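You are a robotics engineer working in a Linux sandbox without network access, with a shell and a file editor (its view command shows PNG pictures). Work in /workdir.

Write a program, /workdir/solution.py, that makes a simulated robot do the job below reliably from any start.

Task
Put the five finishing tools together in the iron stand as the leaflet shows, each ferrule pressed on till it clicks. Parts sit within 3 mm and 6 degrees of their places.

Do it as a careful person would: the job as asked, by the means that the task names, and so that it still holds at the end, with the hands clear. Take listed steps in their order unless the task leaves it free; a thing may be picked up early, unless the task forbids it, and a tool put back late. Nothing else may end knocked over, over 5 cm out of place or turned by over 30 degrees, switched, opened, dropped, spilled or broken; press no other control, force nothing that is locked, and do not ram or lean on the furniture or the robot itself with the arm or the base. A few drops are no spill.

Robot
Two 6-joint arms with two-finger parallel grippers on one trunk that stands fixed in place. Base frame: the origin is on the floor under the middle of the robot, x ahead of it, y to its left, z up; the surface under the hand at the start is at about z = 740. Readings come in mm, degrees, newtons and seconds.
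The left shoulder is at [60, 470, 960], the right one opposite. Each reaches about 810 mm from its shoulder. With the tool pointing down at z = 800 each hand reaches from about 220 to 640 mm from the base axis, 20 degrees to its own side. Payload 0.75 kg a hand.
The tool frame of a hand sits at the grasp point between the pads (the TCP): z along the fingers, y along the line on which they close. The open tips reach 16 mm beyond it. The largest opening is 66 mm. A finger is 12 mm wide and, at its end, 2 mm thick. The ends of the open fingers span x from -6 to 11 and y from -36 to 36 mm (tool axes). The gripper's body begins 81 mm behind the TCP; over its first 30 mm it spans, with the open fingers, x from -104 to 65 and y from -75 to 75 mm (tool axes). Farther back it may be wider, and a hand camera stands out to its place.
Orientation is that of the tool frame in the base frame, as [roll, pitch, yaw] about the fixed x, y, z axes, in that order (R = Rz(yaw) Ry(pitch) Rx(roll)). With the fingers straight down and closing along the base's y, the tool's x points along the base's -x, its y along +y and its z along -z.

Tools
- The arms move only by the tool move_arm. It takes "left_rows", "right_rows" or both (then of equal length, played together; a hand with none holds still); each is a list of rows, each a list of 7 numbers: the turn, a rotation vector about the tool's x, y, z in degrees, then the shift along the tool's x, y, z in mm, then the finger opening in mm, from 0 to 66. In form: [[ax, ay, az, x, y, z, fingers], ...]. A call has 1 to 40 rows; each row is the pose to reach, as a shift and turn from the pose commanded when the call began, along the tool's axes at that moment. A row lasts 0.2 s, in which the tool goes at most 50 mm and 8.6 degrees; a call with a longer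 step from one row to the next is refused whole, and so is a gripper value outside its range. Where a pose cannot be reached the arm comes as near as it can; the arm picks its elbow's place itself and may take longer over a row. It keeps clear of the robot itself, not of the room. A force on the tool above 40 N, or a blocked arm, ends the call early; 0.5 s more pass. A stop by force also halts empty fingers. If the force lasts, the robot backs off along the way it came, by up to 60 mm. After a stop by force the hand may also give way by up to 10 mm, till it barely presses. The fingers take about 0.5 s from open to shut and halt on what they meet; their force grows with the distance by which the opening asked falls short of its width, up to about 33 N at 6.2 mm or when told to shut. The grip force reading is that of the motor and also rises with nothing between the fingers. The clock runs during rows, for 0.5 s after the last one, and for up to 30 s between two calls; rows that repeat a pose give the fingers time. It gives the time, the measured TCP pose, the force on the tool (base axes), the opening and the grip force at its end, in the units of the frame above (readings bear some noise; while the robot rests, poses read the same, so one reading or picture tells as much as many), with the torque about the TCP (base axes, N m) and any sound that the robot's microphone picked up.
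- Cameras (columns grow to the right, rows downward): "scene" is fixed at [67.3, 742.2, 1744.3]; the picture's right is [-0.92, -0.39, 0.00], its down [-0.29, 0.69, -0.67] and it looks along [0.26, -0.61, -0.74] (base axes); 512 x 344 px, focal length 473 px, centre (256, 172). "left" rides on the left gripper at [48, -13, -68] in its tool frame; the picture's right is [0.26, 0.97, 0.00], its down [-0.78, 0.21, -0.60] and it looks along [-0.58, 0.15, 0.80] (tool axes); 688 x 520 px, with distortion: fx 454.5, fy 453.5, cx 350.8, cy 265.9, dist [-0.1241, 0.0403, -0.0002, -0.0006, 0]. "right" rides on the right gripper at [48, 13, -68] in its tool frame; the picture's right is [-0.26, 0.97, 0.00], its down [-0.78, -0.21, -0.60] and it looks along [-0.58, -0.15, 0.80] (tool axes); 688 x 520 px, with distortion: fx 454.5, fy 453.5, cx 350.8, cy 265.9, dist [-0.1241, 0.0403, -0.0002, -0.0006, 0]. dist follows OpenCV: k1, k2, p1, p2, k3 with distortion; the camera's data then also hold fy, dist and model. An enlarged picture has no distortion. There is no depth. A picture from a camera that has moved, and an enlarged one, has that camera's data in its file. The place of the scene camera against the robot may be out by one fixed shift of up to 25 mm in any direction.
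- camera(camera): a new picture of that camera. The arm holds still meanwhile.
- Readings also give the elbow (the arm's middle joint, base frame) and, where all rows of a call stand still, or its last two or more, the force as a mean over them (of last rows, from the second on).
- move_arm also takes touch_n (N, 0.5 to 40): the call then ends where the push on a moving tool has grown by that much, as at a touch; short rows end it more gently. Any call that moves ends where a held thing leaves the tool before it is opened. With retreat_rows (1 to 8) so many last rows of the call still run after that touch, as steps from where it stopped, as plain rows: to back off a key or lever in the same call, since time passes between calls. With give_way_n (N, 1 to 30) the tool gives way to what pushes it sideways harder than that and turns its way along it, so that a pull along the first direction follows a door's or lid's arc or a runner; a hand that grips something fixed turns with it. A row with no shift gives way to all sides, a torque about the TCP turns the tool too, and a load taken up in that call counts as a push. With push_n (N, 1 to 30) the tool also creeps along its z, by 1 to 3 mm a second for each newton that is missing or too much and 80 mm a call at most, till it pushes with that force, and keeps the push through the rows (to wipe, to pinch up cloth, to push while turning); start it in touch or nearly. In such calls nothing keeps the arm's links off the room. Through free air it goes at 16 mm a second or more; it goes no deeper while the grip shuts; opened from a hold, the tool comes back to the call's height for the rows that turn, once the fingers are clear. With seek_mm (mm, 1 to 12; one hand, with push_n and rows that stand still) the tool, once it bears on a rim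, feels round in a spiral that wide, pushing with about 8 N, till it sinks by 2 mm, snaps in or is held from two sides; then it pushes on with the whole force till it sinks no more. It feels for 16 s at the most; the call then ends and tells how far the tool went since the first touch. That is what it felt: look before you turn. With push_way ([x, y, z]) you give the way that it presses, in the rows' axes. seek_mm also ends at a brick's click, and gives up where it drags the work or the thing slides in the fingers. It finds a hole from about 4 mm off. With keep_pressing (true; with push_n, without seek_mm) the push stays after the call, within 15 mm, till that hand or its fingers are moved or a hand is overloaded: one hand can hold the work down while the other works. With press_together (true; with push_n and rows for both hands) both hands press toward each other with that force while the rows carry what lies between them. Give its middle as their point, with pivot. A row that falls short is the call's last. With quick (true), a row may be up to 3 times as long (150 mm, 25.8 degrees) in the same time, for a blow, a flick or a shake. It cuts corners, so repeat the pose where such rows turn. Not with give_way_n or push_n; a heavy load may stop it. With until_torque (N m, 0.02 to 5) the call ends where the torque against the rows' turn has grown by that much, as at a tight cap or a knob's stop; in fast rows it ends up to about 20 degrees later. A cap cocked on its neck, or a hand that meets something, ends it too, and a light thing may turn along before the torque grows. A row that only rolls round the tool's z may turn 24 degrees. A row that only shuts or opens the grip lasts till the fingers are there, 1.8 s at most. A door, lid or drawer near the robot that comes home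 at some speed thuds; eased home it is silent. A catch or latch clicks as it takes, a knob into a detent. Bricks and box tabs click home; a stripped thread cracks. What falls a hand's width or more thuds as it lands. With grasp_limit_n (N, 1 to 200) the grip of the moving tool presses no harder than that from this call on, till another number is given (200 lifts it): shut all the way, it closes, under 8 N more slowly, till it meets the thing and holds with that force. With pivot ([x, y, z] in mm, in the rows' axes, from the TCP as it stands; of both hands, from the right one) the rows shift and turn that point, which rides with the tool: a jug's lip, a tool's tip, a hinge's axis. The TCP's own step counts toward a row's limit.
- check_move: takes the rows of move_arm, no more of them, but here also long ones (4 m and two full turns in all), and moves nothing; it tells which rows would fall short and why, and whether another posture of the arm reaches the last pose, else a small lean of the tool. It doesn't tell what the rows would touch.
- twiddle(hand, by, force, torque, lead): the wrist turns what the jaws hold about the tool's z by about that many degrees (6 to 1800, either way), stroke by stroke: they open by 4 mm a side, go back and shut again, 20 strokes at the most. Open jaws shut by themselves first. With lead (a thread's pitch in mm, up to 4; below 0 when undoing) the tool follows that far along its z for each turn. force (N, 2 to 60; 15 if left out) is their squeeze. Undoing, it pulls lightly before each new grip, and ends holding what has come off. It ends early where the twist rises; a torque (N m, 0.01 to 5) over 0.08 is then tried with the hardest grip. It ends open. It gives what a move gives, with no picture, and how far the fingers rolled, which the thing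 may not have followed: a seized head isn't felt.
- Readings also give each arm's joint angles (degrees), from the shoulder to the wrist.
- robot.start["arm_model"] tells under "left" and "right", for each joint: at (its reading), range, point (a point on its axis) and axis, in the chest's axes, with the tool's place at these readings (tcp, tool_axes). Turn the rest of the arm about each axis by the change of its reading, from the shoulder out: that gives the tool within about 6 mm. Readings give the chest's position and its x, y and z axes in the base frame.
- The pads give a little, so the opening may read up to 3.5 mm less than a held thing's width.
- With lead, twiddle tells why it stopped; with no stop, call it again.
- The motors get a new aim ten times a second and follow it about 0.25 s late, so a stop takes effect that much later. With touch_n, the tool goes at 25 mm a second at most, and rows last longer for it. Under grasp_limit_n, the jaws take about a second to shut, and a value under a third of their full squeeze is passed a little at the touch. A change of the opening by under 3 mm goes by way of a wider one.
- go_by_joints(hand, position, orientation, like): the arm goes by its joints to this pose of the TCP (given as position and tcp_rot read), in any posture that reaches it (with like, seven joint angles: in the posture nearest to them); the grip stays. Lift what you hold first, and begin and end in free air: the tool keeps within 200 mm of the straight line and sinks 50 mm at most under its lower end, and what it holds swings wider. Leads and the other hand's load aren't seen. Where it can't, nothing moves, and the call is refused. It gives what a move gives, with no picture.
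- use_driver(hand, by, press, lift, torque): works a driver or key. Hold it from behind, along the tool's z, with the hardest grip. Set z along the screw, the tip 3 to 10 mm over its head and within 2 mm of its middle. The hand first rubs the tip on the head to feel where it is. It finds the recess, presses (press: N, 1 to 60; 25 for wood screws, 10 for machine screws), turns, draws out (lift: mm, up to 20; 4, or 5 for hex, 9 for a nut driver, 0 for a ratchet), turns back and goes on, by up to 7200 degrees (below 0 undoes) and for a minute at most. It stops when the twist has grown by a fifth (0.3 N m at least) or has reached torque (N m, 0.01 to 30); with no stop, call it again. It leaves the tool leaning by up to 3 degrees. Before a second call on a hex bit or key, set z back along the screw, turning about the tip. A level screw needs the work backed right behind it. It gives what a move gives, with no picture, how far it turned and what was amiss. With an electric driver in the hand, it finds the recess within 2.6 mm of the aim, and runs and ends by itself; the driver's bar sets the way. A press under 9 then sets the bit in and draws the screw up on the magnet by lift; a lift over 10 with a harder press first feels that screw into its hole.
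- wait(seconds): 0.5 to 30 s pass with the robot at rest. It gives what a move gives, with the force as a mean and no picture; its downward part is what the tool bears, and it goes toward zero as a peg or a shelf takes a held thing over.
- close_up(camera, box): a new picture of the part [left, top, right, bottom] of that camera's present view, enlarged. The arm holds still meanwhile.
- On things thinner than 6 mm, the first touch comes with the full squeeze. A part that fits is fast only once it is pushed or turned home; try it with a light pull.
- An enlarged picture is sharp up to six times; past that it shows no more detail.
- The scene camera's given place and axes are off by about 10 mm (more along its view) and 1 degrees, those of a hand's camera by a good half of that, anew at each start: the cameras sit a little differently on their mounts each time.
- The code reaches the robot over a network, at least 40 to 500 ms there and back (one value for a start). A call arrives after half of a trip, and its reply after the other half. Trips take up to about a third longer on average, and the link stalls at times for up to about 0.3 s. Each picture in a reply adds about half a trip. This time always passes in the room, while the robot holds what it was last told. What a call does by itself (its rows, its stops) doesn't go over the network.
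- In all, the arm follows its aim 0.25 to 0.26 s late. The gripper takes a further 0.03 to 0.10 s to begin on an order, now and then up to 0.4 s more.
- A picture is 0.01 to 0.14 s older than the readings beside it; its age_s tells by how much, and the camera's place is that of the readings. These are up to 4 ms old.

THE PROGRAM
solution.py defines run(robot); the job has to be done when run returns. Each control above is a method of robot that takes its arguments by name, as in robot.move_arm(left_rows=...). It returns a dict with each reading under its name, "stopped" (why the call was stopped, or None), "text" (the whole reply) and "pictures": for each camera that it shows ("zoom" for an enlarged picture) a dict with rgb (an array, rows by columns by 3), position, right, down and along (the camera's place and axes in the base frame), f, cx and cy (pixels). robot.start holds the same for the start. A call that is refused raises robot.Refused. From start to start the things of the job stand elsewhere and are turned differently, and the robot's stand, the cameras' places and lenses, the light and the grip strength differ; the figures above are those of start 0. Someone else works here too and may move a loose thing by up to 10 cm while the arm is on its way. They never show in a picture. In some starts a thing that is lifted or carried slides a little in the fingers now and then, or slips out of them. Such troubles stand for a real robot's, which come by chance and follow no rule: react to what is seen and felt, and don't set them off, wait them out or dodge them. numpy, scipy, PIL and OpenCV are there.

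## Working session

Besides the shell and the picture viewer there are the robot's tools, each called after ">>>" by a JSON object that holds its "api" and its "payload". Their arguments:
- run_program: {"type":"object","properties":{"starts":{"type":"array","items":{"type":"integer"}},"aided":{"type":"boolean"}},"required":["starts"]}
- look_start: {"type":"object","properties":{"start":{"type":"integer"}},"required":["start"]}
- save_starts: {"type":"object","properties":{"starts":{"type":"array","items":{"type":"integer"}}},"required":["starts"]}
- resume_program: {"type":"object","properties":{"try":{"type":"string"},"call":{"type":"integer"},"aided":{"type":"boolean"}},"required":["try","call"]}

Start 0 reads:
time: 0.0
left_position: [310.7, 169.1, 1075.9]
left_tcp_rot: [179.1, -0.8, 179.8]
left_ft_force: [0.3, -0.2, -0.1]
left_ft_torque: [-0.04, -0.07, 0.03]
left_grip_width: 66.0
left_grasp_force: 0.0
left_joint angles: [50.1, 7.3, 0.0, 77.8, 0.1, 96.2, 49.9]
left_elbow: [120.0, 393.7, 1251.2]
right_position: [332.2, -117.4, 980.6]
right_tcp_rot: [-179.0, -0.8, -179.8]
right_ft_force: [0.7, 0.5, 0.3]
right_ft_torque: [0.03, -0.02, 0.03]
right_grip_width: 66.1
right_grasp_force: 0.1
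right_joint angles: [52.3, 18.8, 0.0, 79.7, 0.1, 82.7, 52.1]
right_elbow: [151.9, -347.3, 1226.2]
chest position: [0.0, 0.0, 960.0]
chest axes: [[1.0, 0.0, 0.0], [0.0, 1.0, 0.0], [0.0, 0.0, 1.0]]
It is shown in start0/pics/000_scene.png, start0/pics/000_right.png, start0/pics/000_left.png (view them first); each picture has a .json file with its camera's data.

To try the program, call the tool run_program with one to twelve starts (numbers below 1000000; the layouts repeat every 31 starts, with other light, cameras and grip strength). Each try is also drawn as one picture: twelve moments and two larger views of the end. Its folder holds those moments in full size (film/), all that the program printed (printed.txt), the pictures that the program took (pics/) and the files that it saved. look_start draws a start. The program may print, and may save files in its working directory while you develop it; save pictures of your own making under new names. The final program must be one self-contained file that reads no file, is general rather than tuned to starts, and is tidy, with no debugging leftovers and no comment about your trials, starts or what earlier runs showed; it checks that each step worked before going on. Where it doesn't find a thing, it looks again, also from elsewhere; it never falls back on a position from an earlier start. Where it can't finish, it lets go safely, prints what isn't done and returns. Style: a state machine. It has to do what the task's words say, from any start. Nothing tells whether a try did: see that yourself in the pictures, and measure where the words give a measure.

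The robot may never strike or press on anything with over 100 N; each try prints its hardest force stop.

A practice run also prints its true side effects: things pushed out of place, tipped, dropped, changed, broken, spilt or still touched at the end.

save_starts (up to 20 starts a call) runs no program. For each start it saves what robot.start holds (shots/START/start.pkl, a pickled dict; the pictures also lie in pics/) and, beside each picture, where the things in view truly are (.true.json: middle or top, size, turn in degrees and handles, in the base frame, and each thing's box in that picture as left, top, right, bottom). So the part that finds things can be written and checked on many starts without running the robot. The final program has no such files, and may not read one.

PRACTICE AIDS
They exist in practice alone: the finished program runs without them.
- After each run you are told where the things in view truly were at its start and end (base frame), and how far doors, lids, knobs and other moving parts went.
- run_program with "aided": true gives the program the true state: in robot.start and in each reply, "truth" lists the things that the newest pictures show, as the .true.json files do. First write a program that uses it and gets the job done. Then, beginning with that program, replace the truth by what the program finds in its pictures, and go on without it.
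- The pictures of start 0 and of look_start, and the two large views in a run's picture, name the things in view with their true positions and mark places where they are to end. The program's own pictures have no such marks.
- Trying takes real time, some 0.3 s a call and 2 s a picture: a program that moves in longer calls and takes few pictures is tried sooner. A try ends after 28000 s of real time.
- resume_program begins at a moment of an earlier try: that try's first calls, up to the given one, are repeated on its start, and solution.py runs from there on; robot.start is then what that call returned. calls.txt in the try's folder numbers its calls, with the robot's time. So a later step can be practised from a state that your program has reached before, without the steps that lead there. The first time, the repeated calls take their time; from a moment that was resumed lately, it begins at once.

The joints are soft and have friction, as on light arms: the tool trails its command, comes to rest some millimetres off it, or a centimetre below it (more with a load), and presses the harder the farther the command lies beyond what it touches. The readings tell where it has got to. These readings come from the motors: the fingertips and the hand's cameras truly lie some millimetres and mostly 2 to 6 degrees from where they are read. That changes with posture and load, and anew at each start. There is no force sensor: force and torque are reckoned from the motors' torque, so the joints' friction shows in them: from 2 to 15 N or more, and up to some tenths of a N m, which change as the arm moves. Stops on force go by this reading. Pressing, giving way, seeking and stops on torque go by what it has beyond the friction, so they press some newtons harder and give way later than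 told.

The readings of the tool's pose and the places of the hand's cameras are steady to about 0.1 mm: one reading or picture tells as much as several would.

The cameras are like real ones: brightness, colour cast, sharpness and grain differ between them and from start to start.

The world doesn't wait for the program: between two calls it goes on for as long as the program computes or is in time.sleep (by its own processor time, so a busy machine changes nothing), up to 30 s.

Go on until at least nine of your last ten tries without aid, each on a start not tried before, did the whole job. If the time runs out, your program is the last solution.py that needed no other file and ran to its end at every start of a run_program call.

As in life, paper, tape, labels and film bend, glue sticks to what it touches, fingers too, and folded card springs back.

```bash
cd /workdir; ls -laR . | head -50; nproc; free -g; python3 -V; pip list 2>/dev/null | head -60
```

```text
.:
total 16
drwxr-xr-x  4 agent agent 4096 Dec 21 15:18 .
drwxr-xr-x 22 root  root  4096 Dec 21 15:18 ..
drwxr-xr-x  2 agent agent 4096 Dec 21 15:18 pics
drwxr-xr-x  3 agent agent 4096 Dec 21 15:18 start0

./pics:
total 8
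drwxr-xr-x 2 agent agent 4096 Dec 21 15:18 .
drwxr-xr-x 4 agent agent 4096 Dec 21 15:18 ..

./start0:
total 12
drwxr-xr-x 3 agent agent 4096 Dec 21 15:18 .
drwxr-xr-x 4 agent agent 4096 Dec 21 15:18 ..
drwxr-xr-x 2 agent agent 4096 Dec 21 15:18 pics

./start0/pics:
total 1120
drwxr-xr-x 2 agent agent   4096 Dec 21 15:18 .
drwxr-xr-x 3 agent agent   4096 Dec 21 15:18 ..
-rw-r--r-- 1 agent agent    276 Jan  1  1970 000_left.json
-rw-r--r-- 1 agent agent 435968 Jan  1  1970 000_left.png
-rw-r--r-- 1 agent agent    279 Jan  1  1970 000_right.json
-rw-r--r-- 1 agent agent 414382 Jan  1  1970 000_right.png
-rw-r--r-- 1 agent agent    196 Jan  1  1970 000_scene.json
-rw-r--r-- 1 agent agent 269859 Jan  1  1970 000_scene.png
2
               total        used        free      shared  buff/cache   available
Mem:               3           0           3           0           0           3
Swap:              0           0           0
Python 3.13.15
```

View /workdir/start0/pics/000_scene.png

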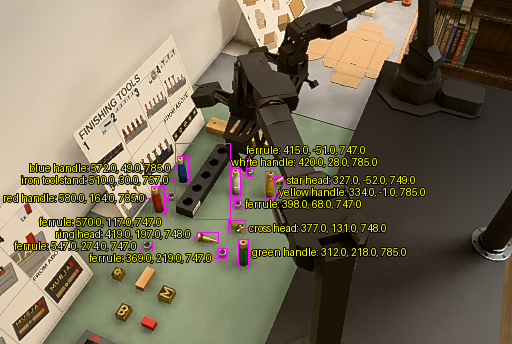

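View /workdir/start0/pics/000_right.png

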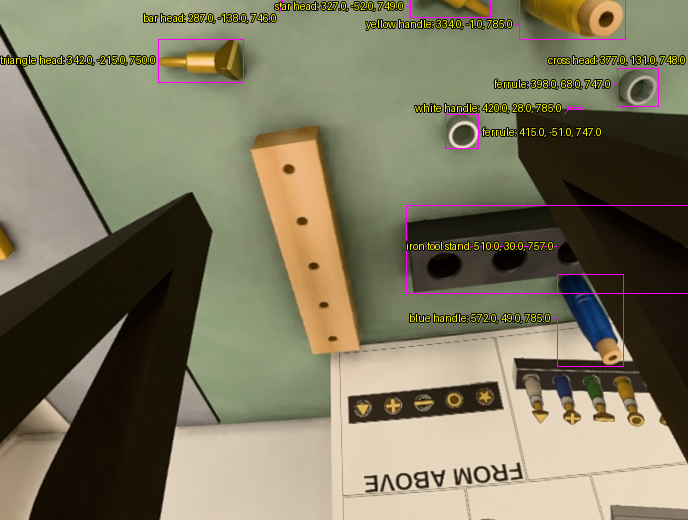

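View /workdir/start0/pics/000_left.png

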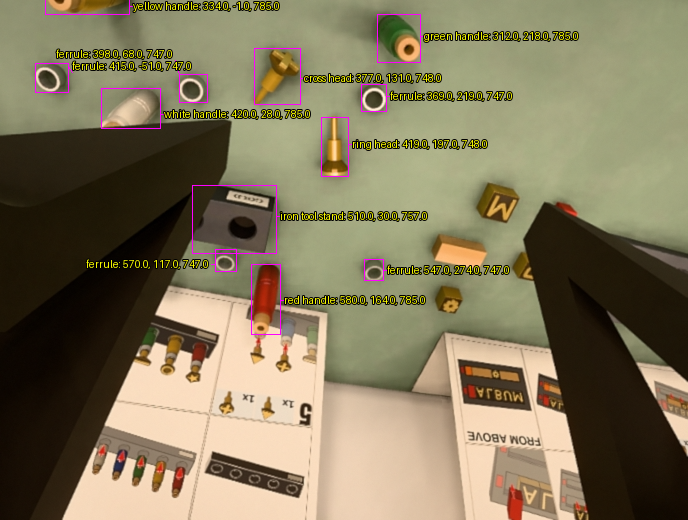

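>>> {"api": "save_starts", "payload": {"starts": [0,1,2,3,4,5,6,7,8,9,10,11,12,13,14,15,16,17,18,19]}}

```text
shots/0: start.pkl, pics/000_scene.true.json, pics/000_right.true.json, pics/000_left.true.json
shots/1: start.pkl, pics/000_scene.true.json, pics/000_right.true.json, pics/000_left.true.json
shots/2: start.pkl, pics/000_scene.true.json, pics/000_right.true.json, pics/000_left.true.json
shots/3: start.pkl, pics/000_scene.true.json, pics/000_right.true.json, pics/000_left.true.json
shots/4: start.pkl, pics/000_scene.true.json, pics/000_right.true.json, pics/000_left.true.json
shots/5: start.pkl, pics/000_scene.true.json, pics/000_right.true.json, pics/000_left.true.json
shots/6: start.pkl, pics/000_scene.true.json, pics/000_right.true.json, pics/000_left.true.json
shots/7: start.pkl, pics/000_scene.true.json, pics/000_right.true.json, pics/000_left.true.json
shots/8: start.pkl, pics/000_scene.true.json, pics/000_right.true.json, pics/000_left.true.json
shots/9: start.pkl, pics/000_scene.true.json, pics/000_right.true.json, pics/000_left.true.json
shots/10: start.pkl, pics/000_scene.true.json, pics/000_right.true.json, pics/000_left.true.json
shots/11: start.pkl, pics/000_scene.true.json, pics/000_right.true.json, pics/000_left.true.json
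shots/12: start.pkl, pics/000_scene.true.json, pics/000_right.true.json, pics/000_left.true.json
shots/13: start.pkl, pics/000_scene.true.json, pics/000_right.true.json, pics/000_left.true.json
shots/14: start.pkl, pics/000_scene.true.json, pics/000_right.true.json, pics/000_left.true.json
shots/15: start.pkl, pics/000_scene.true.json, pics/000_right.true.json, pics/000_left.true.json
shots/16: start.pkl, pics/000_scene.true.json, pics/000_right.true.json, pics/000_left.true.json
shots/17: start.pkl, pics/000_scene.true.json, pics/000_right.true.json, pics/000_left.true.json
shots/18: start.pkl, pics/000_scene.true.json, pics/000_right.true.json, pics/000_left.true.json
shots/19: start.pkl, pics/000_scene.true.json, pics/000_right.true.json, pics/000_left.true.json
```

```bash
cd /workdir; ls -R shots/0; cat shots/0/pics/000_scene.true.json; echo; cat shots/0/pics/000_right.true.json; echo;  python3 -c "
import pickle
d=pickle.load(open('shots/0/start.pkl','rb'))
for k,v in d.items():
    if k=='pictures':
        for c,p in v.items(): print(c,{a:(b if a!='rgb' else b.shape) for a,b in p.items()})
    else: print(k,':',v)
"
```

```text
shots/0:
pics
start.pkl

shots/0/pics:
000_left.json
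000_left.png
000_left.true.json
000_right.json
000_right.png
000_right.true.json
000_scene.json
000_scene.png
000_scene.true.json
{"time_s": 0.0, "things": [{"name": "iron tool stand", "centre": [510.0, 30.0, 757.0], "size": [250.0, 48.0, 34.0], "yaw": -90.0, "tilt": 0, "foot_top_z": [740.0, 774.0], "box": [175, 143, 230, 219]}, {"name": "red handle", "centre": [580.0, 164.0, 785.0], "size": [24.0, 24.0, 90.0], "yaw": -111.0, "tilt": 0, "foot_top_z": [740.0, 830.0], "box": [151, 186, 164, 213]}, {"name": "star head", "centre": [327.0, -52.0, 749.0], "size": [27.0, 26.0, 51.0], "yaw": -35.0, "tilt": 79, "foot_top_z": [731.0, 767.0], "box": [274, 176, 283, 185]}, {"name": "yellow handle", "centre": [334.0, -1.0, 785.0], "size": [24.0, 24.0, 90.0], "yaw": -89.0, "tilt": 0, "foot_top_z": [740.0, 830.0], "box": [265, 171, 275, 198]}, {"name": "ring head", "centre": [419.0, 197.0, 748.0], "size": [25.0, 25.0, 51.0], "yaw": 107.0, "tilt": 78, "foot_top_z": [728.0, 768.0], "box": [197, 232, 218, 243]}, {"name": "green handle", "centre": [312.0, 218.0, 785.0], "size": [24.0, 24.0, 90.0], "yaw": -180.0, "tilt": 0, "foot_top_z": [740.0, 830.0], "box": [238, 239, 248, 267]}, {"name": "bar head", "centre": [287.0, -138.0, 746.0], "size": [32.0, 13.0, 51.0], "yaw": 52.0, "tilt": 90, "foot_top_z": [740.0, 753.0]}, {"name": "blue handle", "centre": [572.0, 49.0, 785.0], "size": [24.0, 24.0, 90.0], "yaw": 55.0, "tilt": 0, "foot_top_z": [740.0, 830.0], "box": [177, 156, 188, 183]}, {"name": "cross head", "centre": [377.0, 131.0, 748.0], "size": [26.0, 26.0, 51.0], "yaw": -113.0, "tilt": 77, "foot_top_z": [730.0, 767.0], "box": [228, 220, 245, 233]}, {"name": "white handle", "centre": [420.0, 28.0, 785.0], "size": [24.0, 24.0, 90.0], "yaw": 95.0, "tilt": 0, "foot_top_z": [740.0, 830.0], "box":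 [231, 168, 240, 196]}, {"name": "triangle head", "centre": [342.0, -215.0, 750.0], "size": [26.0, 23.0, 51.0], "yaw": 169.0, "tilt": 87, "foot_top_z": [737.0, 763.0]}, {"name": "ferrule", "centre": [398.0, 68.0, 747.0], "size": [20.0, 19.0, 14.0], "yaw": 90.0, "tilt": 0, "foot_top_z": [740.0, 753.0], "box": [234, 200, 241, 209]}, {"name": "ferrule", "centre": [570.0, 117.0, 747.0], "size": [20.0, 19.0, 14.0], "yaw": -118.0, "tilt": 0, "foot_top_z": [740.0, 753.0], "box": [168, 193, 175, 201]}, {"name": "ferrule", "centre": [547.0, 274.0, 747.0], "size": [20.0, 19.0, 14.0], "yaw": 27.0, "tilt": 0, "foot_top_z": [740.0, 753.0], "box": [143, 241, 152, 251]}, {"name": "ferrule", "centre": [369.0, 219.0, 747.0], "size": [20.0, 19.0, 14.0], "yaw": -4.0, "tilt": 0, "foot_top_z": [740.0, 753.0], "box": [218, 248, 226, 258]}, {"name": "ferrule", "centre": [415.0, -51.0, 747.0], "size": [20.0, 19.0, 14.0], "yaw": -62.0, "tilt": 0, "foot_top_z": [740.0, 753.0], "box": [246, 168, 253, 176]}]}
{"time_s": 0.0, "things": [{"name": "iron tool stand", "centre": [510.0, 30.0, 757.0], "size": [250.0, 48.0, 34.0], "yaw": -90.0, "tilt": 0, "foot_top_z": [740.0, 774.0], "box": [406, 205, 706, 293]}, {"name": "red handle", "centre": [580.0, 164.0, 785.0], "size": [24.0, 24.0, 90.0], "yaw": -111.0, "tilt": 0, "foot_top_z": [740.0, 830.0]}, {"name": "star head", "centre": [327.0, -52.0, 749.0], "size": [27.0, 26.0, 51.0], "yaw": -35.0, "tilt": 79, "foot_top_z": [731.0, 767.0], "box": [410, -14, 490, 17]}, {"name": "yellow handle", "centre": [334.0, -1.0, 785.0], "size": [24.0, 24.0, 90.0], "yaw": -89.0, "tilt": 0, "foot_top_z": [740.0, 830.0], "box": [519, -11, 625, 39]}, {"name": "ring head", "centre": [419.0, 197.0, 748.0], "size": [25.0, 25.0, 51.0], "yaw": 107.0, "tilt": 78, "foot_top_z": [728.0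, 768.0]}, {"name": "green handle", "centre": [312.0, 218.0, 785.0], "size": [24.0, 24.0, 90.0], "yaw": -180.0, "tilt": 0, "foot_top_z": [740.0, 830.0]}, {"name": "bar head", "centre": [287.0, -138.0, 746.0], "size": [32.0, 13.0, 51.0], "yaw": 52.0, "tilt": 90, "foot_top_z": [740.0, 753.0], "box": [283, -14, 308, -4]}, {"name": "blue handle", "centre": [572.0, 49.0, 785.0], "size": [24.0, 24.0, 90.0], "yaw": 55.0, "tilt": 0, "foot_top_z": [740.0, 830.0], "box": [557, 274, 623, 366]}, {"name": "cross head", "centre": [377.0, 131.0, 748.0], "size": [26.0, 26.0, 51.0], "yaw": -113.0, "tilt": 77, "foot_top_z": [730.0, 767.0], "box": [706, 72, 711, 80]}, {"name": "white handle", "centre": [420.0, 28.0, 785.0], "size": [24.0, 24.0, 90.0], "yaw": 95.0, "tilt": 0, "foot_top_z": [740.0, 830.0], "box": [568, 107, 583, 109]}, {"name": "triangle head", "centre": [342.0, -215.0, 750.0], "size": [26.0, 23.0, 51.0], "yaw": 169.0, "tilt": 87, "foot_top_z": [737.0, 763.0], "box": [158, 39, 243, 82]}, {"name": "ferrule", "centre": [398.0, 68.0, 747.0], "size": [20.0, 19.0, 14.0], "yaw": 90.0, "tilt": 0, "foot_top_z": [740.0, 753.0], "box": [617, 68, 658, 106]}, {"name": "ferrule", "centre": [570.0, 117.0, 747.0], "size": [20.0, 19.0, 14.0], "yaw": -118.0, "tilt": 0, "foot_top_z": [740.0, 753.0]}, {"name": "ferrule", "centre": [547.0, 274.0, 747.0], "size": [20.0, 19.0, 14.0], "yaw": 27.0, "tilt": 0, "foot_top_z": [740.0, 753.0]}, {"name": "ferrule", "centre": [369.0, 219.0, 747.0], "size": [20.0, 19.0, 14.0], "yaw": -4.0, "tilt": 0, "foot_top_z": [740.0, 753.0]}, {"name": "ferrule", "centre": [415.0, -51.0, 747.0], "size": [20.0, 19.0, 14.0], "yaw": -62.0, "tilt": 0, "foot_top_z": [740.0, 753.0], "box": [445, 114, 478, 148]}]}
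stopped : None
text : time: 0.0
left_position: [310.7, 169.1, 1075.9]
left_tcp_rot: [179.1, -0.8, 179.8]
left_ft_force: [0.3, -0.2, -0.1]
left_ft_torque: [-0.04, -0.07, 0.03]
left_grip_width: 66.0
left_grasp_force: 0.0
left_joint angles: [50.1, 7.3, 0.0, 77.8, 0.1, 96.2, 49.9]
left_elbow: [120.0, 393.7, 1251.2]
right_position: [332.2, -117.4, 980.6]
right_tcp_rot: [-179.0, -0.8, -179.8]
right_ft_force: [0.7, 0.5, 0.3]
right_ft_torque: [0.03, -0.02, 0.03]
right_grip_width: 66.1
right_grasp_force: 0.1
right_joint angles: [52.3, 18.8, 0.0, 79.7, 0.1, 82.7, 52.1]
right_elbow: [151.9, -347.3, 1226.2]
chest position: [0.0, 0.0, 960.0]
chest axes: [[1.0, 0.0, 0.0], [0.0, 1.0, 0.0], [0.0, 0.0, 1.0]]
time : 0.0
left_position : [310.7, 169.1, 1075.9]
left_tcp_rot : [179.1, -0.8, 179.8]
left_ft_force : [0.3, -0.2, -0.1]
left_ft_torque : [-0.04, -0.07, 0.03]
left_grip_width : 66.0
left_grasp_force : 0.0
left_joint angles : [50.1, 7.3, 0.0, 77.8, 0.1, 96.2, 49.9]
left_elbow : [120.0, 393.7, 1251.2]
right_position : [332.2, -117.4, 980.6]
right_tcp_rot : [-179.0, -0.8, -179.8]
right_ft_force : [0.7, 0.5, 0.3]
right_ft_torque : [0.03, -0.02, 0.03]
right_grip_width : 66.1
right_grasp_force : 0.1
right_joint angles : [52.3, 18.8, 0.0, 79.7, 0.1, 82.7, 52.1]
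right_elbow : [151.9, -347.3, 1226.2]
chest position : [0.0, 0.0, 960.0]
chest axes : [[1.0, 0.0, 0.0], [0.0, 1.0, 0.0], [0.0, 0.0, 1.0]]
scene {'position': array([  67.3,  742.2, 1744.3]), 'right': array([-0.9207, -0.3904,  0.    ]), 'down': array([-0.2906,  0.6854, -0.6677]), 'along': array([ 0.2606, -0.6147, -0.7445]), 'f': 472.6, 'cx': 256.0, 'cy': 172.0, 'age_s': 0.034, 'rgb': (344, 512, 3)}
right {'position': array([ 285.1, -104.6, 1048.9]), 'right': array([ 0.2519,  0.9676, -0.0197]), 'down': array([ 0.7847, -0.1923,  0.5893]), 'along': array([ 0.5664, -0.1639, -0.8076]), 'f': 454.5, 'cx': 350.8, 'cy': 265.9, 'fy': 453.5, 'dist': array([-0.1241,  0.0403, -0.0002, -0.0006,  0.    ]), 'model': 'radial', 'age_s': 0.036, 'rgb': (520, 688, 3)}
left {'position': array([ 263.3,  155.4, 1144.5]), 'right': array([-0.2538,  0.9671,  0.0192]), 'down': array([0.7849, 0.1943, 0.5884]), 'along': array([ 0.5653,  0.1644, -0.8083]), 'f': 454.5, 'cx': 350.8, 'cy': 265.9, 'fy': 453.5, 'dist': array([-0.1241,  0.0403, -0.0002, -0.0006,  0.    ]), 'model': 'radial', 'age_s': 0.049, 'rgb': (520, 688, 3)}
arm_model : {'left': {'at': [50.14, 7.31, 0.0, 77.82, 0.06, 96.16, 49.93], 'range': [[-175.0, 175.0], [-104.0, 70.0], [0.0, 0.0], [2.0, 178.0], [-175.0, 175.0], [-105.0, 126.0], [-175.0, 175.0]], 'point': [[60.0, 470.0, -48.1], [60.0, 470.0, 0.0], [60.0, 470.0, 0.0], [122.3, 395.4, 290.0], [250.0, 242.4, 307.0], [313.9, 165.9, 315.5], [312.3, 167.6, 210.8]], 'axis': [[0.0, 0.0, -1.0], [0.7676, 0.6409, 0.0], [0.0, 0.0, 0.0], [0.7676, 0.6409, 0.0], [-0.6386, 0.7649, -0.085], [0.7677, 0.6408, -0.0011], [0.0152, -0.0164, 0.9998]], 'slides': [False, False, False, False, False, False, False], 'tcp': [310.9, 169.2, 115.8], 'tool_axes': [[-0.9999, 0.0029, 0.0144], [0.0032, 0.9999, 0.0164], [-0.0144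, 0.0164, -0.9998]]}, 'right': {'at': [52.3, 18.79, 0.0, 79.74, 0.06, 82.72, 52.07], 'range': [[-175.0, 175.0], [-104.0, 70.0], [0.0, 0.0], [2.0, 178.0], [-175.0, 175.0], [-105.0, 126.0], [-175.0, 175.0]], 'point': [[60.0, -470.0, -48.0], [60.0, -470.0, 0.0], [60.0, -470.0, 0.0], [153.6, -348.9, 264.8], [274.5, -192.4, 235.1], [335.0, -114.2, 220.3], [333.5, -115.9, 115.6]], 'axis': [[0.0, 0.0, 1.0], [-0.7912, 0.6115, 0.0], [0.0, 0.0, 0.0], [-0.7912, 0.6115, 0.0], [0.6048, 0.7825, -0.1484], [-0.7911, 0.6117, 0.0011], [-0.0143, -0.0167, -0.9998]], 'slides': [False, False, False, False, False, False, False], 'tcp': [332.2, -117.5, 20.6], 'tool_axes': [[-0.9999, -0.0029, 0.0135], [-0.0031, 0.9999, -0.0167], [-0.0135, -0.0167, -0.9998]]}}
```

>>> {"api": "save_starts", "payload": {"starts": [20,21,22,23,24,25,26,27,28,29,30,31,32,33,34,35,36,37,38,39]}}

```text
shots/20: start.pkl, pics/000_scene.true.json, pics/000_right.true.json, pics/000_left.true.json
shots/21: start.pkl, pics/000_scene.true.json, pics/000_right.true.json, pics/000_left.true.json
shots/22: start.pkl, pics/000_scene.true.json, pics/000_right.true.json, pics/000_left.true.json
shots/23: start.pkl, pics/000_scene.true.json, pics/000_right.true.json, pics/000_left.true.json
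shots/24: start.pkl, pics/000_scene.true.json, pics/000_right.true.json, pics/000_left.true.json
shots/25: start.pkl, pics/000_scene.true.json, pics/000_right.true.json, pics/000_left.true.json
shots/26: start.pkl, pics/000_scene.true.json, pics/000_right.true.json, pics/000_left.true.json
shots/27: start.pkl, pics/000_scene.true.json, pics/000_right.true.json, pics/000_left.true.json
shots/28: start.pkl, pics/000_scene.true.json, pics/000_right.true.json, pics/000_left.true.json
shots/29: start.pkl, pics/000_scene.true.json, pics/000_right.true.json, pics/000_left.true.json
shots/30: start.pkl, pics/000_scene.true.json, pics/000_right.true.json, pics/000_left.true.json
shots/31: start.pkl, pics/000_scene.true.json, pics/000_right.true.json, pics/000_left.true.json
shots/32: start.pkl, pics/000_scene.true.json, pics/000_right.true.json, pics/000_left.true.json
shots/33: start.pkl, pics/000_scene.true.json, pics/000_right.true.json, pics/000_left.true.json
shots/34: start.pkl, pics/000_scene.true.json, pics/000_right.true.json, pics/000_left.true.json
shots/35: start.pkl, pics/000_scene.true.json, pics/000_right.true.json, pics/000_left.true.json
shots/36: start.pkl, pics/000_scene.true.json, pics/000_right.true.json, pics/000_left.true.json
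shots/37: start.pkl, pics/000_scene.true.json, pics/000_right.true.json, pics/000_left.true.json
shots/38: start.pkl, pics/000_scene.true.json, pics/000_right.true.json, pics/000_left.true.json
shots/39: start.pkl, pics/000_scene.true.json, pics/000_right.true.json, pics/000_left.true.json
```

```bash
cd /workdir; mkdir -p tmp; python3 -c "
import pickle,cv2,numpy as np
for b in range(3):
    ims=[]
    for s in range(b*12,b*12+12):
        d=pickle.load(open(f'shots/{s}/start.pkl','rb'))
        im=d['pictures']['scene']['rgb'][:,:,::-1].copy()
        cv2.putText(im,str(s),(5,20),0,0.7,(0,0,255),2)
        ims.append(im)
    cv2.imwrite(f'tmp/scenes{b}.png',np.vstack([np.hstack(ims[i*3:i*3+3]) for i in range(4)]))
"
python3 -c "
import json,pickle
for s in range(33):
    t={}
    d=pickle.load(open(f'/workdir/shots/{s}/start.pkl','rb'))
    for c in ['scene','left','right']:
        for o in json.load(open(f'/workdir/shots/{s}/pics/000_{c}.true.json'))['things']:
            t[(o['name'],tuple(o['centre']))]=o
    print(s,len(t),d['left_position'],d['right_position'],d['pictures']['scene']['position'], [ (o['centre'],o['yaw'],o['size']) for k,o in t.items() if 'stand' in k[0]])
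"
```

```text
0 16 [310.7, 169.1, 1075.9] [332.2, -117.4, 980.6] [  67.3  742.2 1744.3] [([510.0, 30.0, 757.0], -90.0, [250.0, 48.0, 34.0])]
1 16 [319.5, 150.9, 1006.9] [270.1, -102.7, 1072.0] [ 133.8  674.2 1368.2] [([511.0, 54.0, 757.0], 91.0, [250.0, 48.0, 34.0])]
2 16 [302.2, 184.4, 1075.7] [338.0, -98.2, 1025.0] [ 134.2  590.5 1407. ] [([514.0, 38.0, 757.0], -91.0, [250.0, 48.0, 34.0])]
3 16 [357.5, 217.3, 1023.1] [281.7, -62.8, 1072.8] [  52.  1069.2 1513.4] [([475.0, 122.0, 757.0], 92.0, [250.0, 48.0, 34.0])]
4 16 [416.8, 326.4, 1001.7] [349.4, -33.3, 992.8] [ 103.2 -636.4 1150.5] [([512.0, 122.0, 757.0], -88.0, [250.0, 48.0, 34.0])]
5 16 [322.8, 267.2, 1091.9] [280.0, -71.3, 1075.2] [ 155.6 -520.8 1481.8] [([492.0, 26.0, 757.0], 96.0, [250.0, 48.0, 34.0])]
6 16 [334.2, 251.4, 1017.4] [280.7, -66.2, 1060.8] [ 257.7  792.1 1383. ] [([560.0, 180.0, 757.0], -90.0, [250.0, 48.0, 34.0])]
7 16 [358.0, 215.1, 1029.9] [262.4, -121.9, 1066.5] [ 188.3 -623.1 1392.5] [([510.0, 30.0, 757.0], -90.0, [250.0, 48.0, 34.0])]
8 16 [377.2, 179.1, 986.1] [341.2, -88.2, 1040.7] [ 207.1  784.9 1366.2] [([487.0, -7.0, 757.0], -92.0, [250.0, 48.0, 34.0])]
9 16 [356.1, 218.8, 1065.2] [277.4, -81.3, 1076.0] [ 158.2 -671.4 1378. ] [([510.0, 30.0, 757.0], -90.0, [250.0, 48.0, 34.0])]
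10 16 [366.6, 201.5, 1041.4] [279.1, -71.6, 1053.3] [ 245.2  711.3 1372.6] [([560.0, 80.0, 757.0], -90.0, [250.0, 48.0, 34.0])]
11 16 [410.1, 322.0, 1027.5] [349.7, -18.6, 958.9] [  83.2   35.  1659.3] [([513.0, 241.0, 757.0], 175.0, [250.0, 48.0, 34.0])]
12 16 [356.1, 219.7, 1049.8] [347.4, -57.1, 1024.8] [  10.4 -338.6 1587.1] [([507.0, 40.0, 757.0], -90.0, [250.0, 48.0, 34.0])]
13 16 [362.3, 309.9, 1075.0] [284.7, -42.6, 1057.0] [ 191.5  732.3 1396.9] [([560.0, 80.0, 757.0], -90.0, [250.0, 48.0, 34.0])]
14 16 [423.7, 311.2, 1032.7] [276.8, -81.4, 1066.9] [ 219.    12.5 1764.2] [([553.0, 86.0, 757.0], -87.0, [250.0, 48.0, 34.0])]
15 16 [298.0, 192.1, 1086.2] [277.7, -78.8, 1043.1] [ 195.5  643.8 1571.1] [([504.0, 73.0, 757.0], -92.0, [250.0, 48.0, 34.0])]
16 16 [308.3, 174.2, 1055.2] [320.1, -150.0, 1058.3] [ 190.5  535.9 1482.2] [([495.0, 0.0, 757.0], -84.0, [250.0, 48.0, 34.0])]
17 16 [331.8, 255.2, 1090.3] [348.2, -47.5, 1016.1] [  98.3  793.4 1395.6] [([611.0, 62.0, 757.0], 82.0, [250.0, 48.0, 34.0])]
18 16 [327.2, 133.8, 1034.1] [328.0, -129.7, 999.1] [ 193.6  736.5 1378.2] [([510.0, 30.0, 757.0], -90.0, [250.0, 48.0, 34.0])]
19 16 [408.1, 380.7, 1072.9] [347.8, -47.1, 958.6] [ -10.7 -318.8 1565.8] [([526.0, 75.0, 757.0], -76.0, [250.0, 48.0, 34.0])]
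20 16 [306.9, 177.2, 1068.4] [391.1, -142.6, 960.6] [  82.6  707.1 1363.2] [([553.0, 56.0, 757.0], 87.0, [250.0, 48.0, 34.0])]
21 16 [361.9, 209.4, 1040.5] [323.9, -140.8, 1035.5] [ 216.7  723.  1328.1] [([507.0, -3.0, 757.0], -93.0, [250.0, 48.0, 34.0])]
22 16 [342.5, 86.3, 1037.0] [322.5, -144.0, 1043.0] [ 225.1  653.4 1410.9] [([493.0, 17.0, 757.0], -88.0, [250.0, 48.0, 34.0])]
23 16 [329.8, 127.0, 1019.1] [278.2, -76.2, 1061.2] [ 147.7  675.6 1383.6] [([341.0, -84.0, 757.0], 173.0, [250.0, 48.0, 34.0])]
24 16 [329.0, 129.6, 1025.5] [265.1, -116.5, 1082.9] [ 107.1  670.3 1357.7] [([510.0, 41.0, 757.0], -88.0, [250.0, 48.0, 34.0])]
25 16 [396.3, 287.7, 1050.8] [341.9, -84.9, 1012.3] [ 191.3  765.2 1429.4] [([602.0, 44.0, 757.0], -88.0, [250.0, 48.0, 34.0])]
26 16 [365.7, 202.2, 982.2] [341.1, -88.1, 981.7] [ 160.1  724.9 1358.3] [([481.0, 72.0, 757.0], -84.0, [250.0, 48.0, 34.0])]
27 16 [379.8, 336.9, 1018.7] [344.8, -71.1, 1029.6] [ 102.6 -674.  1832.9] [([538.0, 82.0, 757.0], -91.0, [250.0, 48.0, 34.0])]
28 16 [327.1, 260.8, 1040.0] [282.6, -58.1, 1085.6] [ 215.1 -453.5 1454.1] [([523.0, 47.0, 757.0], -92.0, [250.0, 48.0, 34.0])]
29 16 [343.9, 238.0, 1057.5] [280.6, -64.3, 1037.7] [ 137.1  600.5 1443.6] [([584.0, 99.0, 757.0], -89.0, [250.0, 48.0, 34.0])]
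30 16 [341.6, 241.3, 1058.4] [337.1, -103.3, 1010.4] [ 113.7  684.3 1411.7] [([491.0, 78.0, 757.0], -93.0, [250.0, 48.0, 34.0])]
31 16 [328.6, 130.2, 1029.2] [326.3, -134.6, 997.3] [ 191.8  539.6 1482.3] [([510.0, 30.0, 757.0], -90.0, [250.0, 48.0, 34.0])]
32 16 [269.1, 106.9, 1066.0] [271.1, -99.5, 1068.4] [ 220.9 -667.5 1363.3] [([511.0, 54.0, 757.0], 91.0, [250.0, 48.0, 34.0])]
```

View /workdir/tmp/scenes0.png

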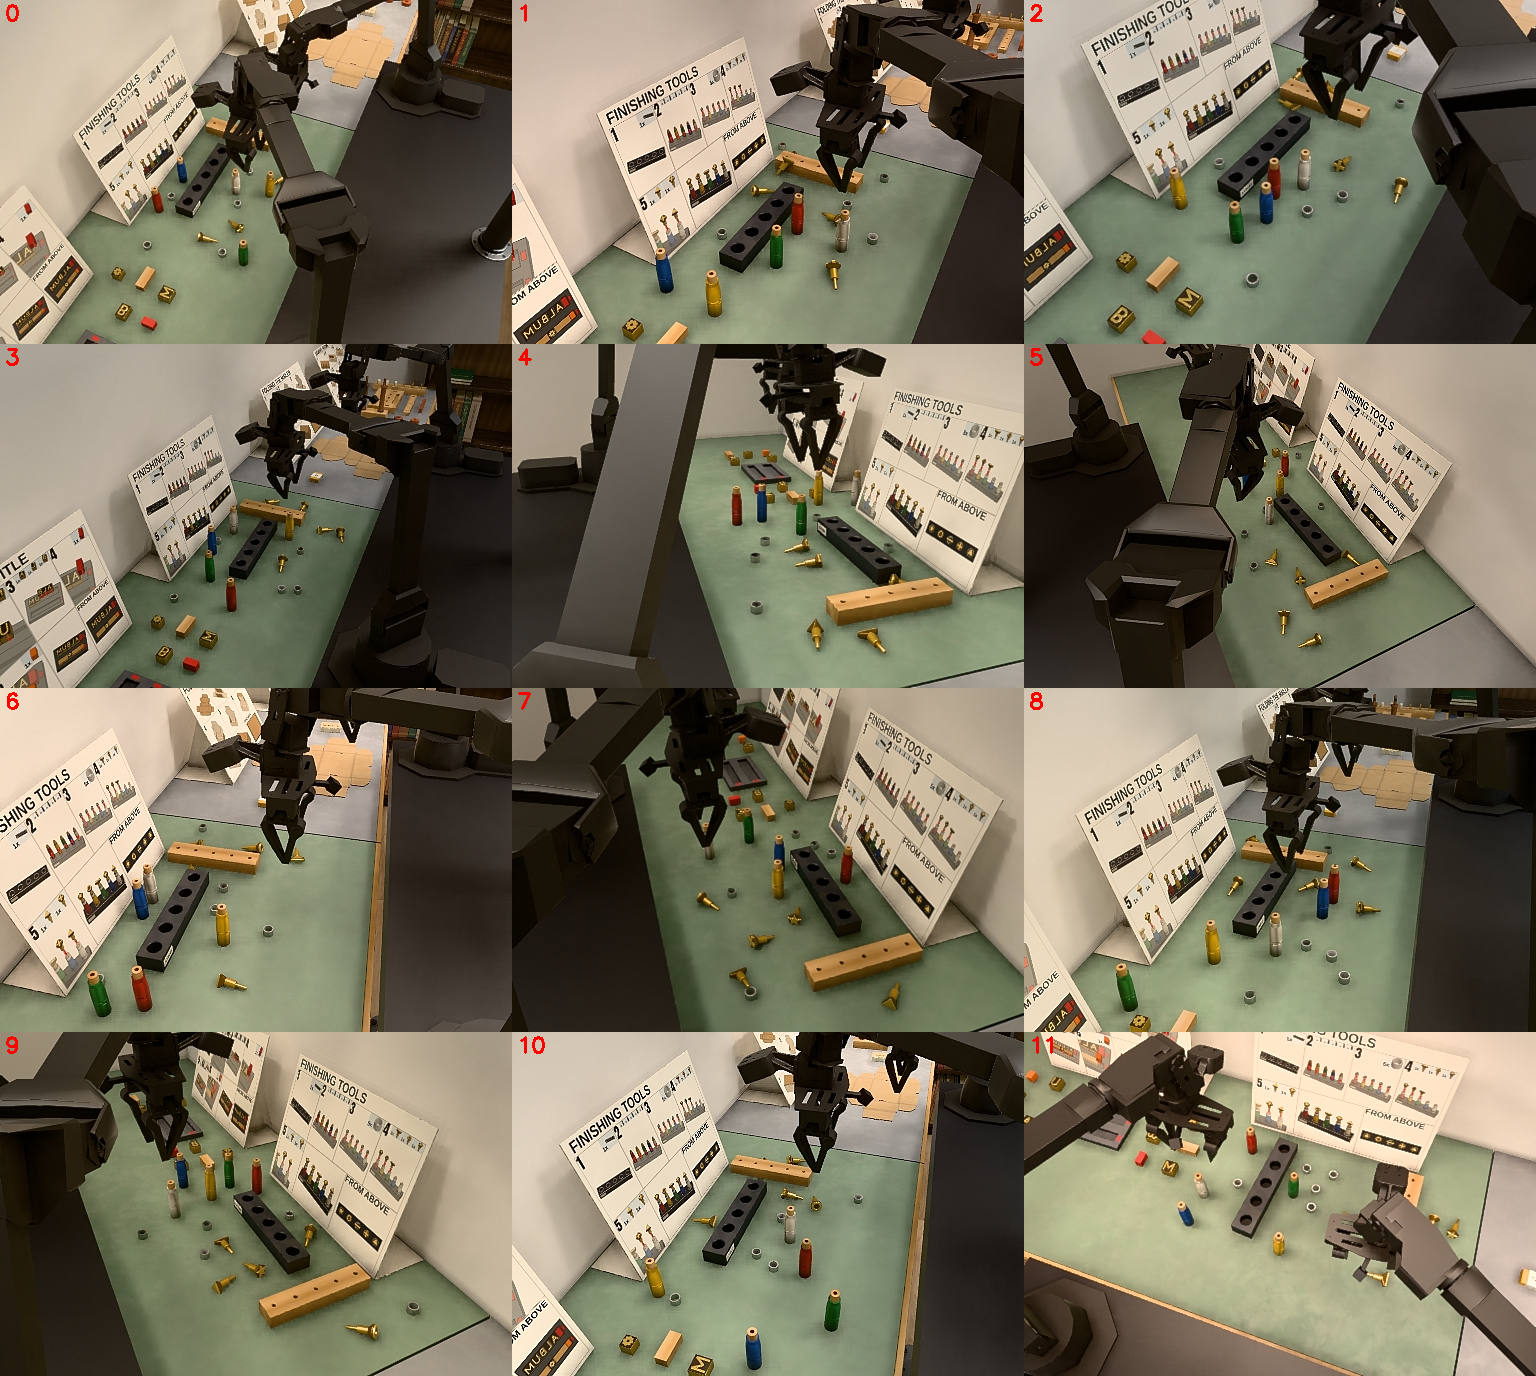

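View /workdir/tmp/scenes1.png

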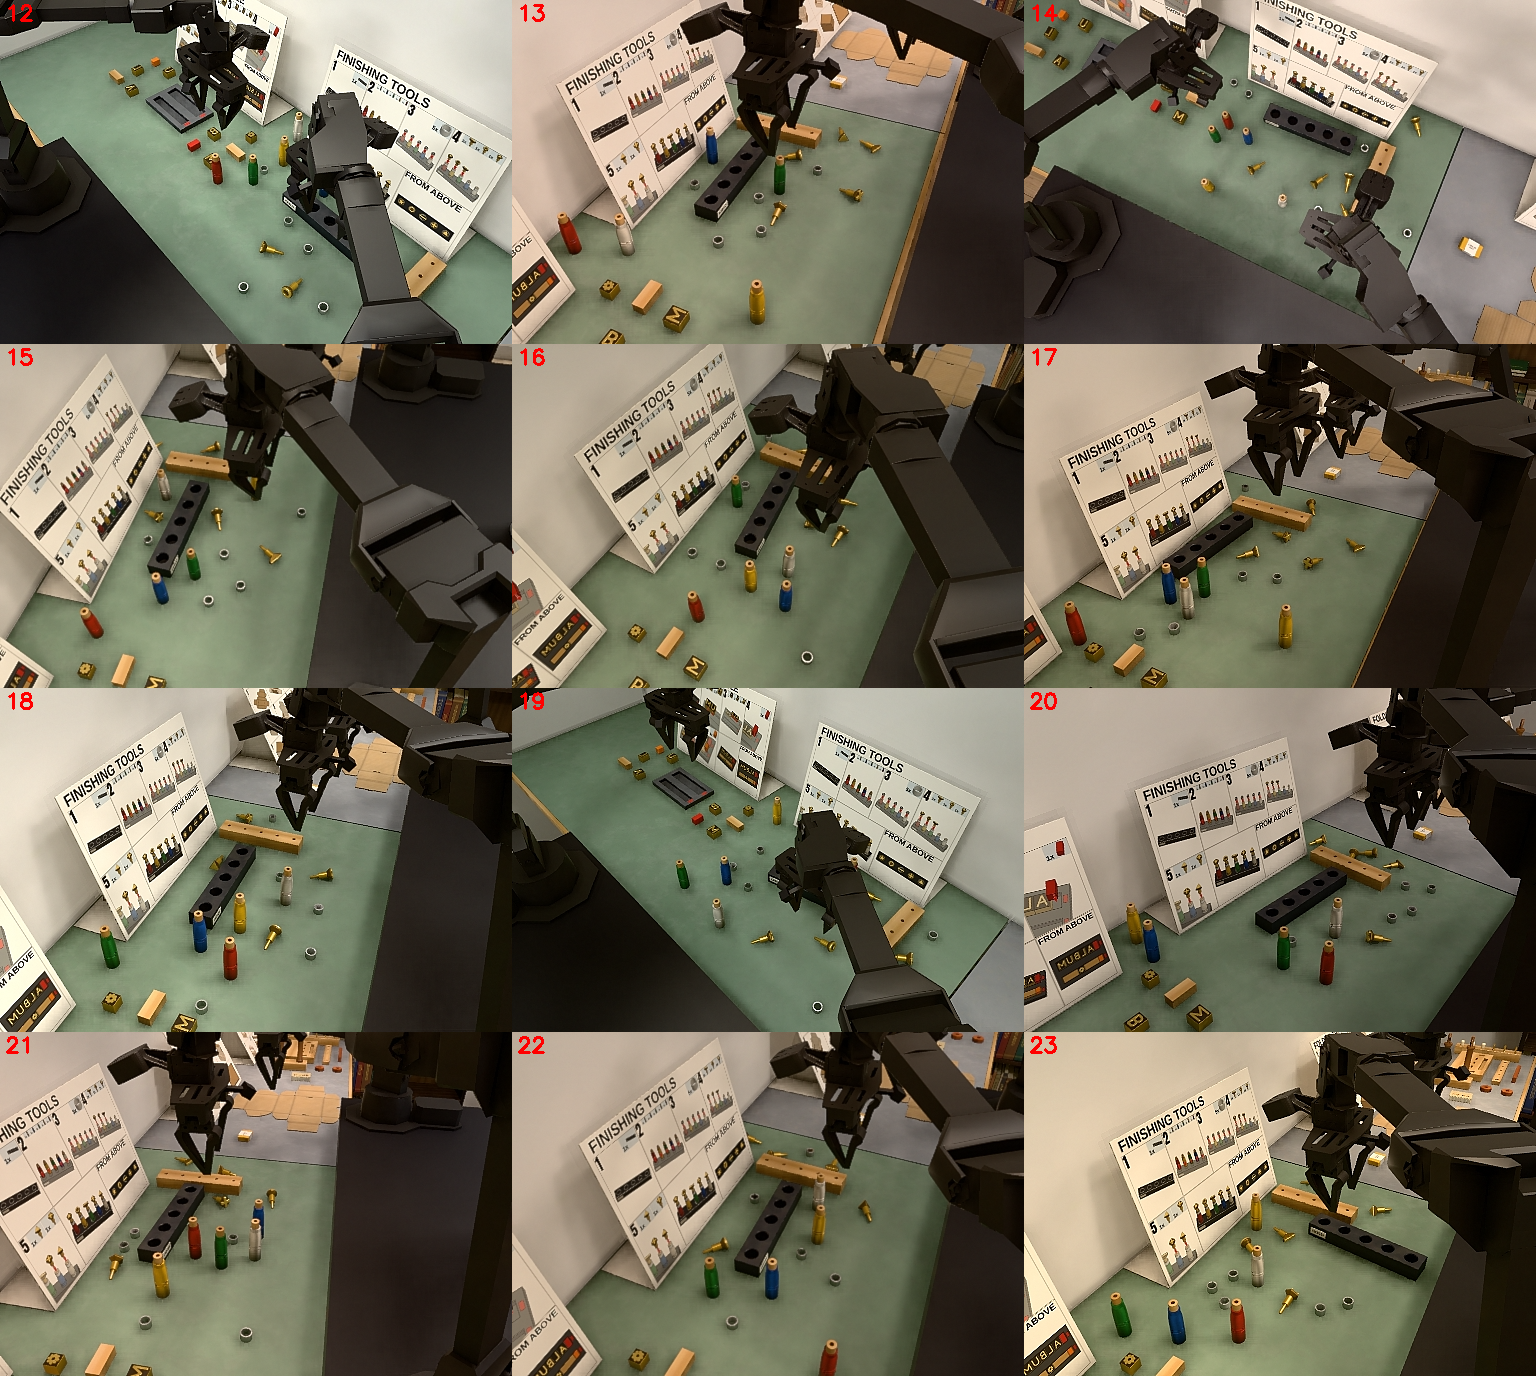

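View /workdir/tmp/scenes2.png

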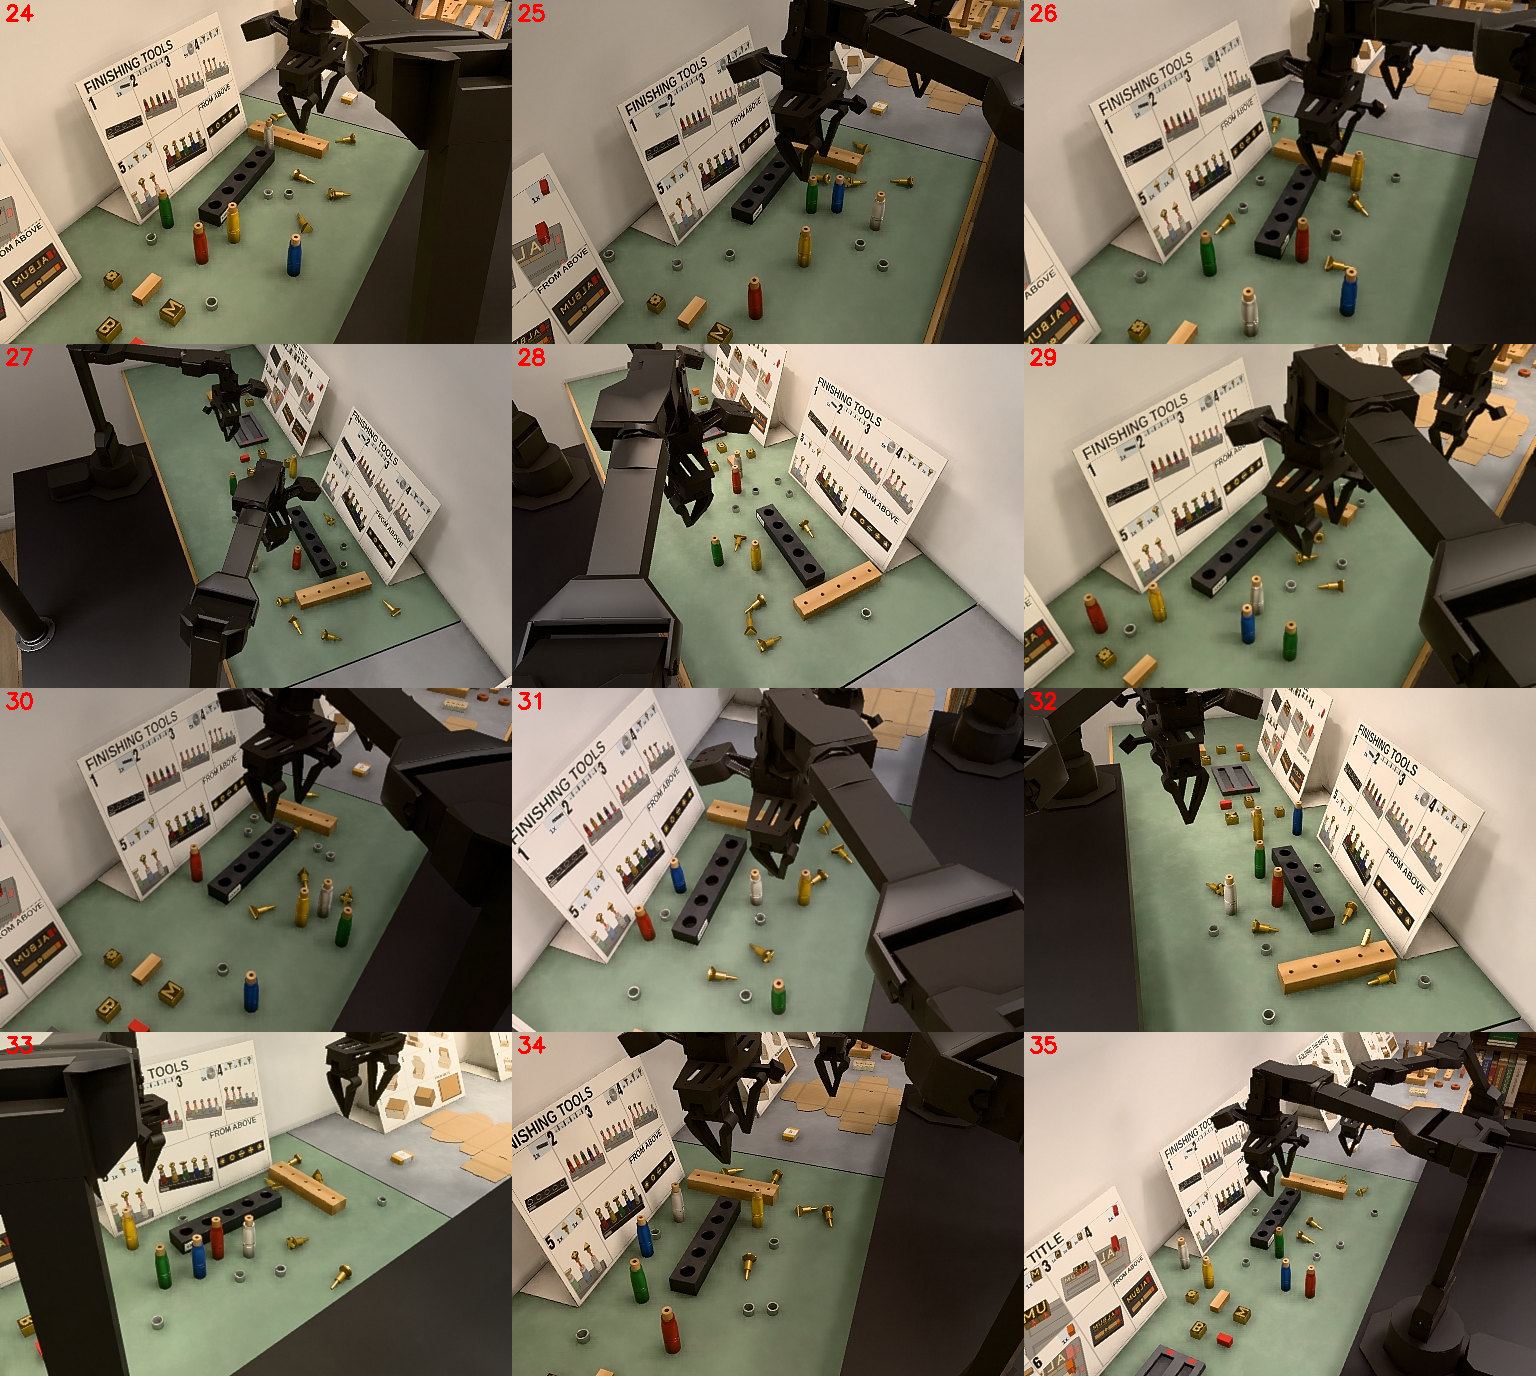

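```bash
cd /workdir; cat > solution.py <<'EOF'
import numpy as np, os, sys, time
from scipy.spatial.transform import Rotation as Rot
def Rm(rpy): return Rot.from_euler('xyz',rpy,degrees=True).as_matrix()
def run(robot):
    print(os.getcwd(), os.listdir('.'), os.path.exists('/workdir/shots'), sys.version, os.cpu_count())
    print([a for a in dir(robot) if not a.startswith('_')])
    s=robot.start
    cmd={h:(np.array(s[h+'_position']),Rm(s[h+'_tcp_rot'])) for h in('left','right')}
    def go(h,p,R,g=66):
        p0,R0=cmd[h]
        rv=Rot.from_matrix(R0.T@R).as_rotvec(degrees=True); d=R0.T@(np.array(p)-p0)
        n=int(max(np.linalg.norm(rv)/7,np.linalg.norm(d)/40))+1
        rows=[[*(rv*k/n),*(d*k/n),g] for k in range(1,n+1)]
        print(robot.check_move(**{h+'_rows':rows})['text'])
        r=robot.move_arm(**{h+'_rows':rows}); cmd[h]=(np.array(p,float),R)
        print(r['text'], list(r['pictures'].keys()))
        return r
    go('right',[300,-300,1050],Rm([180,0,180]))
    r=go('left',[430,50,1000],Rot.from_euler('y',-25,degrees=True).as_matrix()@Rm([180,0,180]))
    r=robot.camera(camera='left'); print(r['text'], r.keys())
    for b in ([130,130,570,460],[130,130,350,295],[350,130,570,295],[130,295,350,460],[350,295,570,460]):
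        r=robot.close_up(camera='left',box=b); print(r['text']); print({k:(v if k!='rgb' else v.shape) for k,v in r['pictures']['zoom'].items()})
    r=robot.camera(camera='scene')
    r=robot.close_up(camera='scene',box=[60,30,220,230])
EOF
```

```text
(no output)
```

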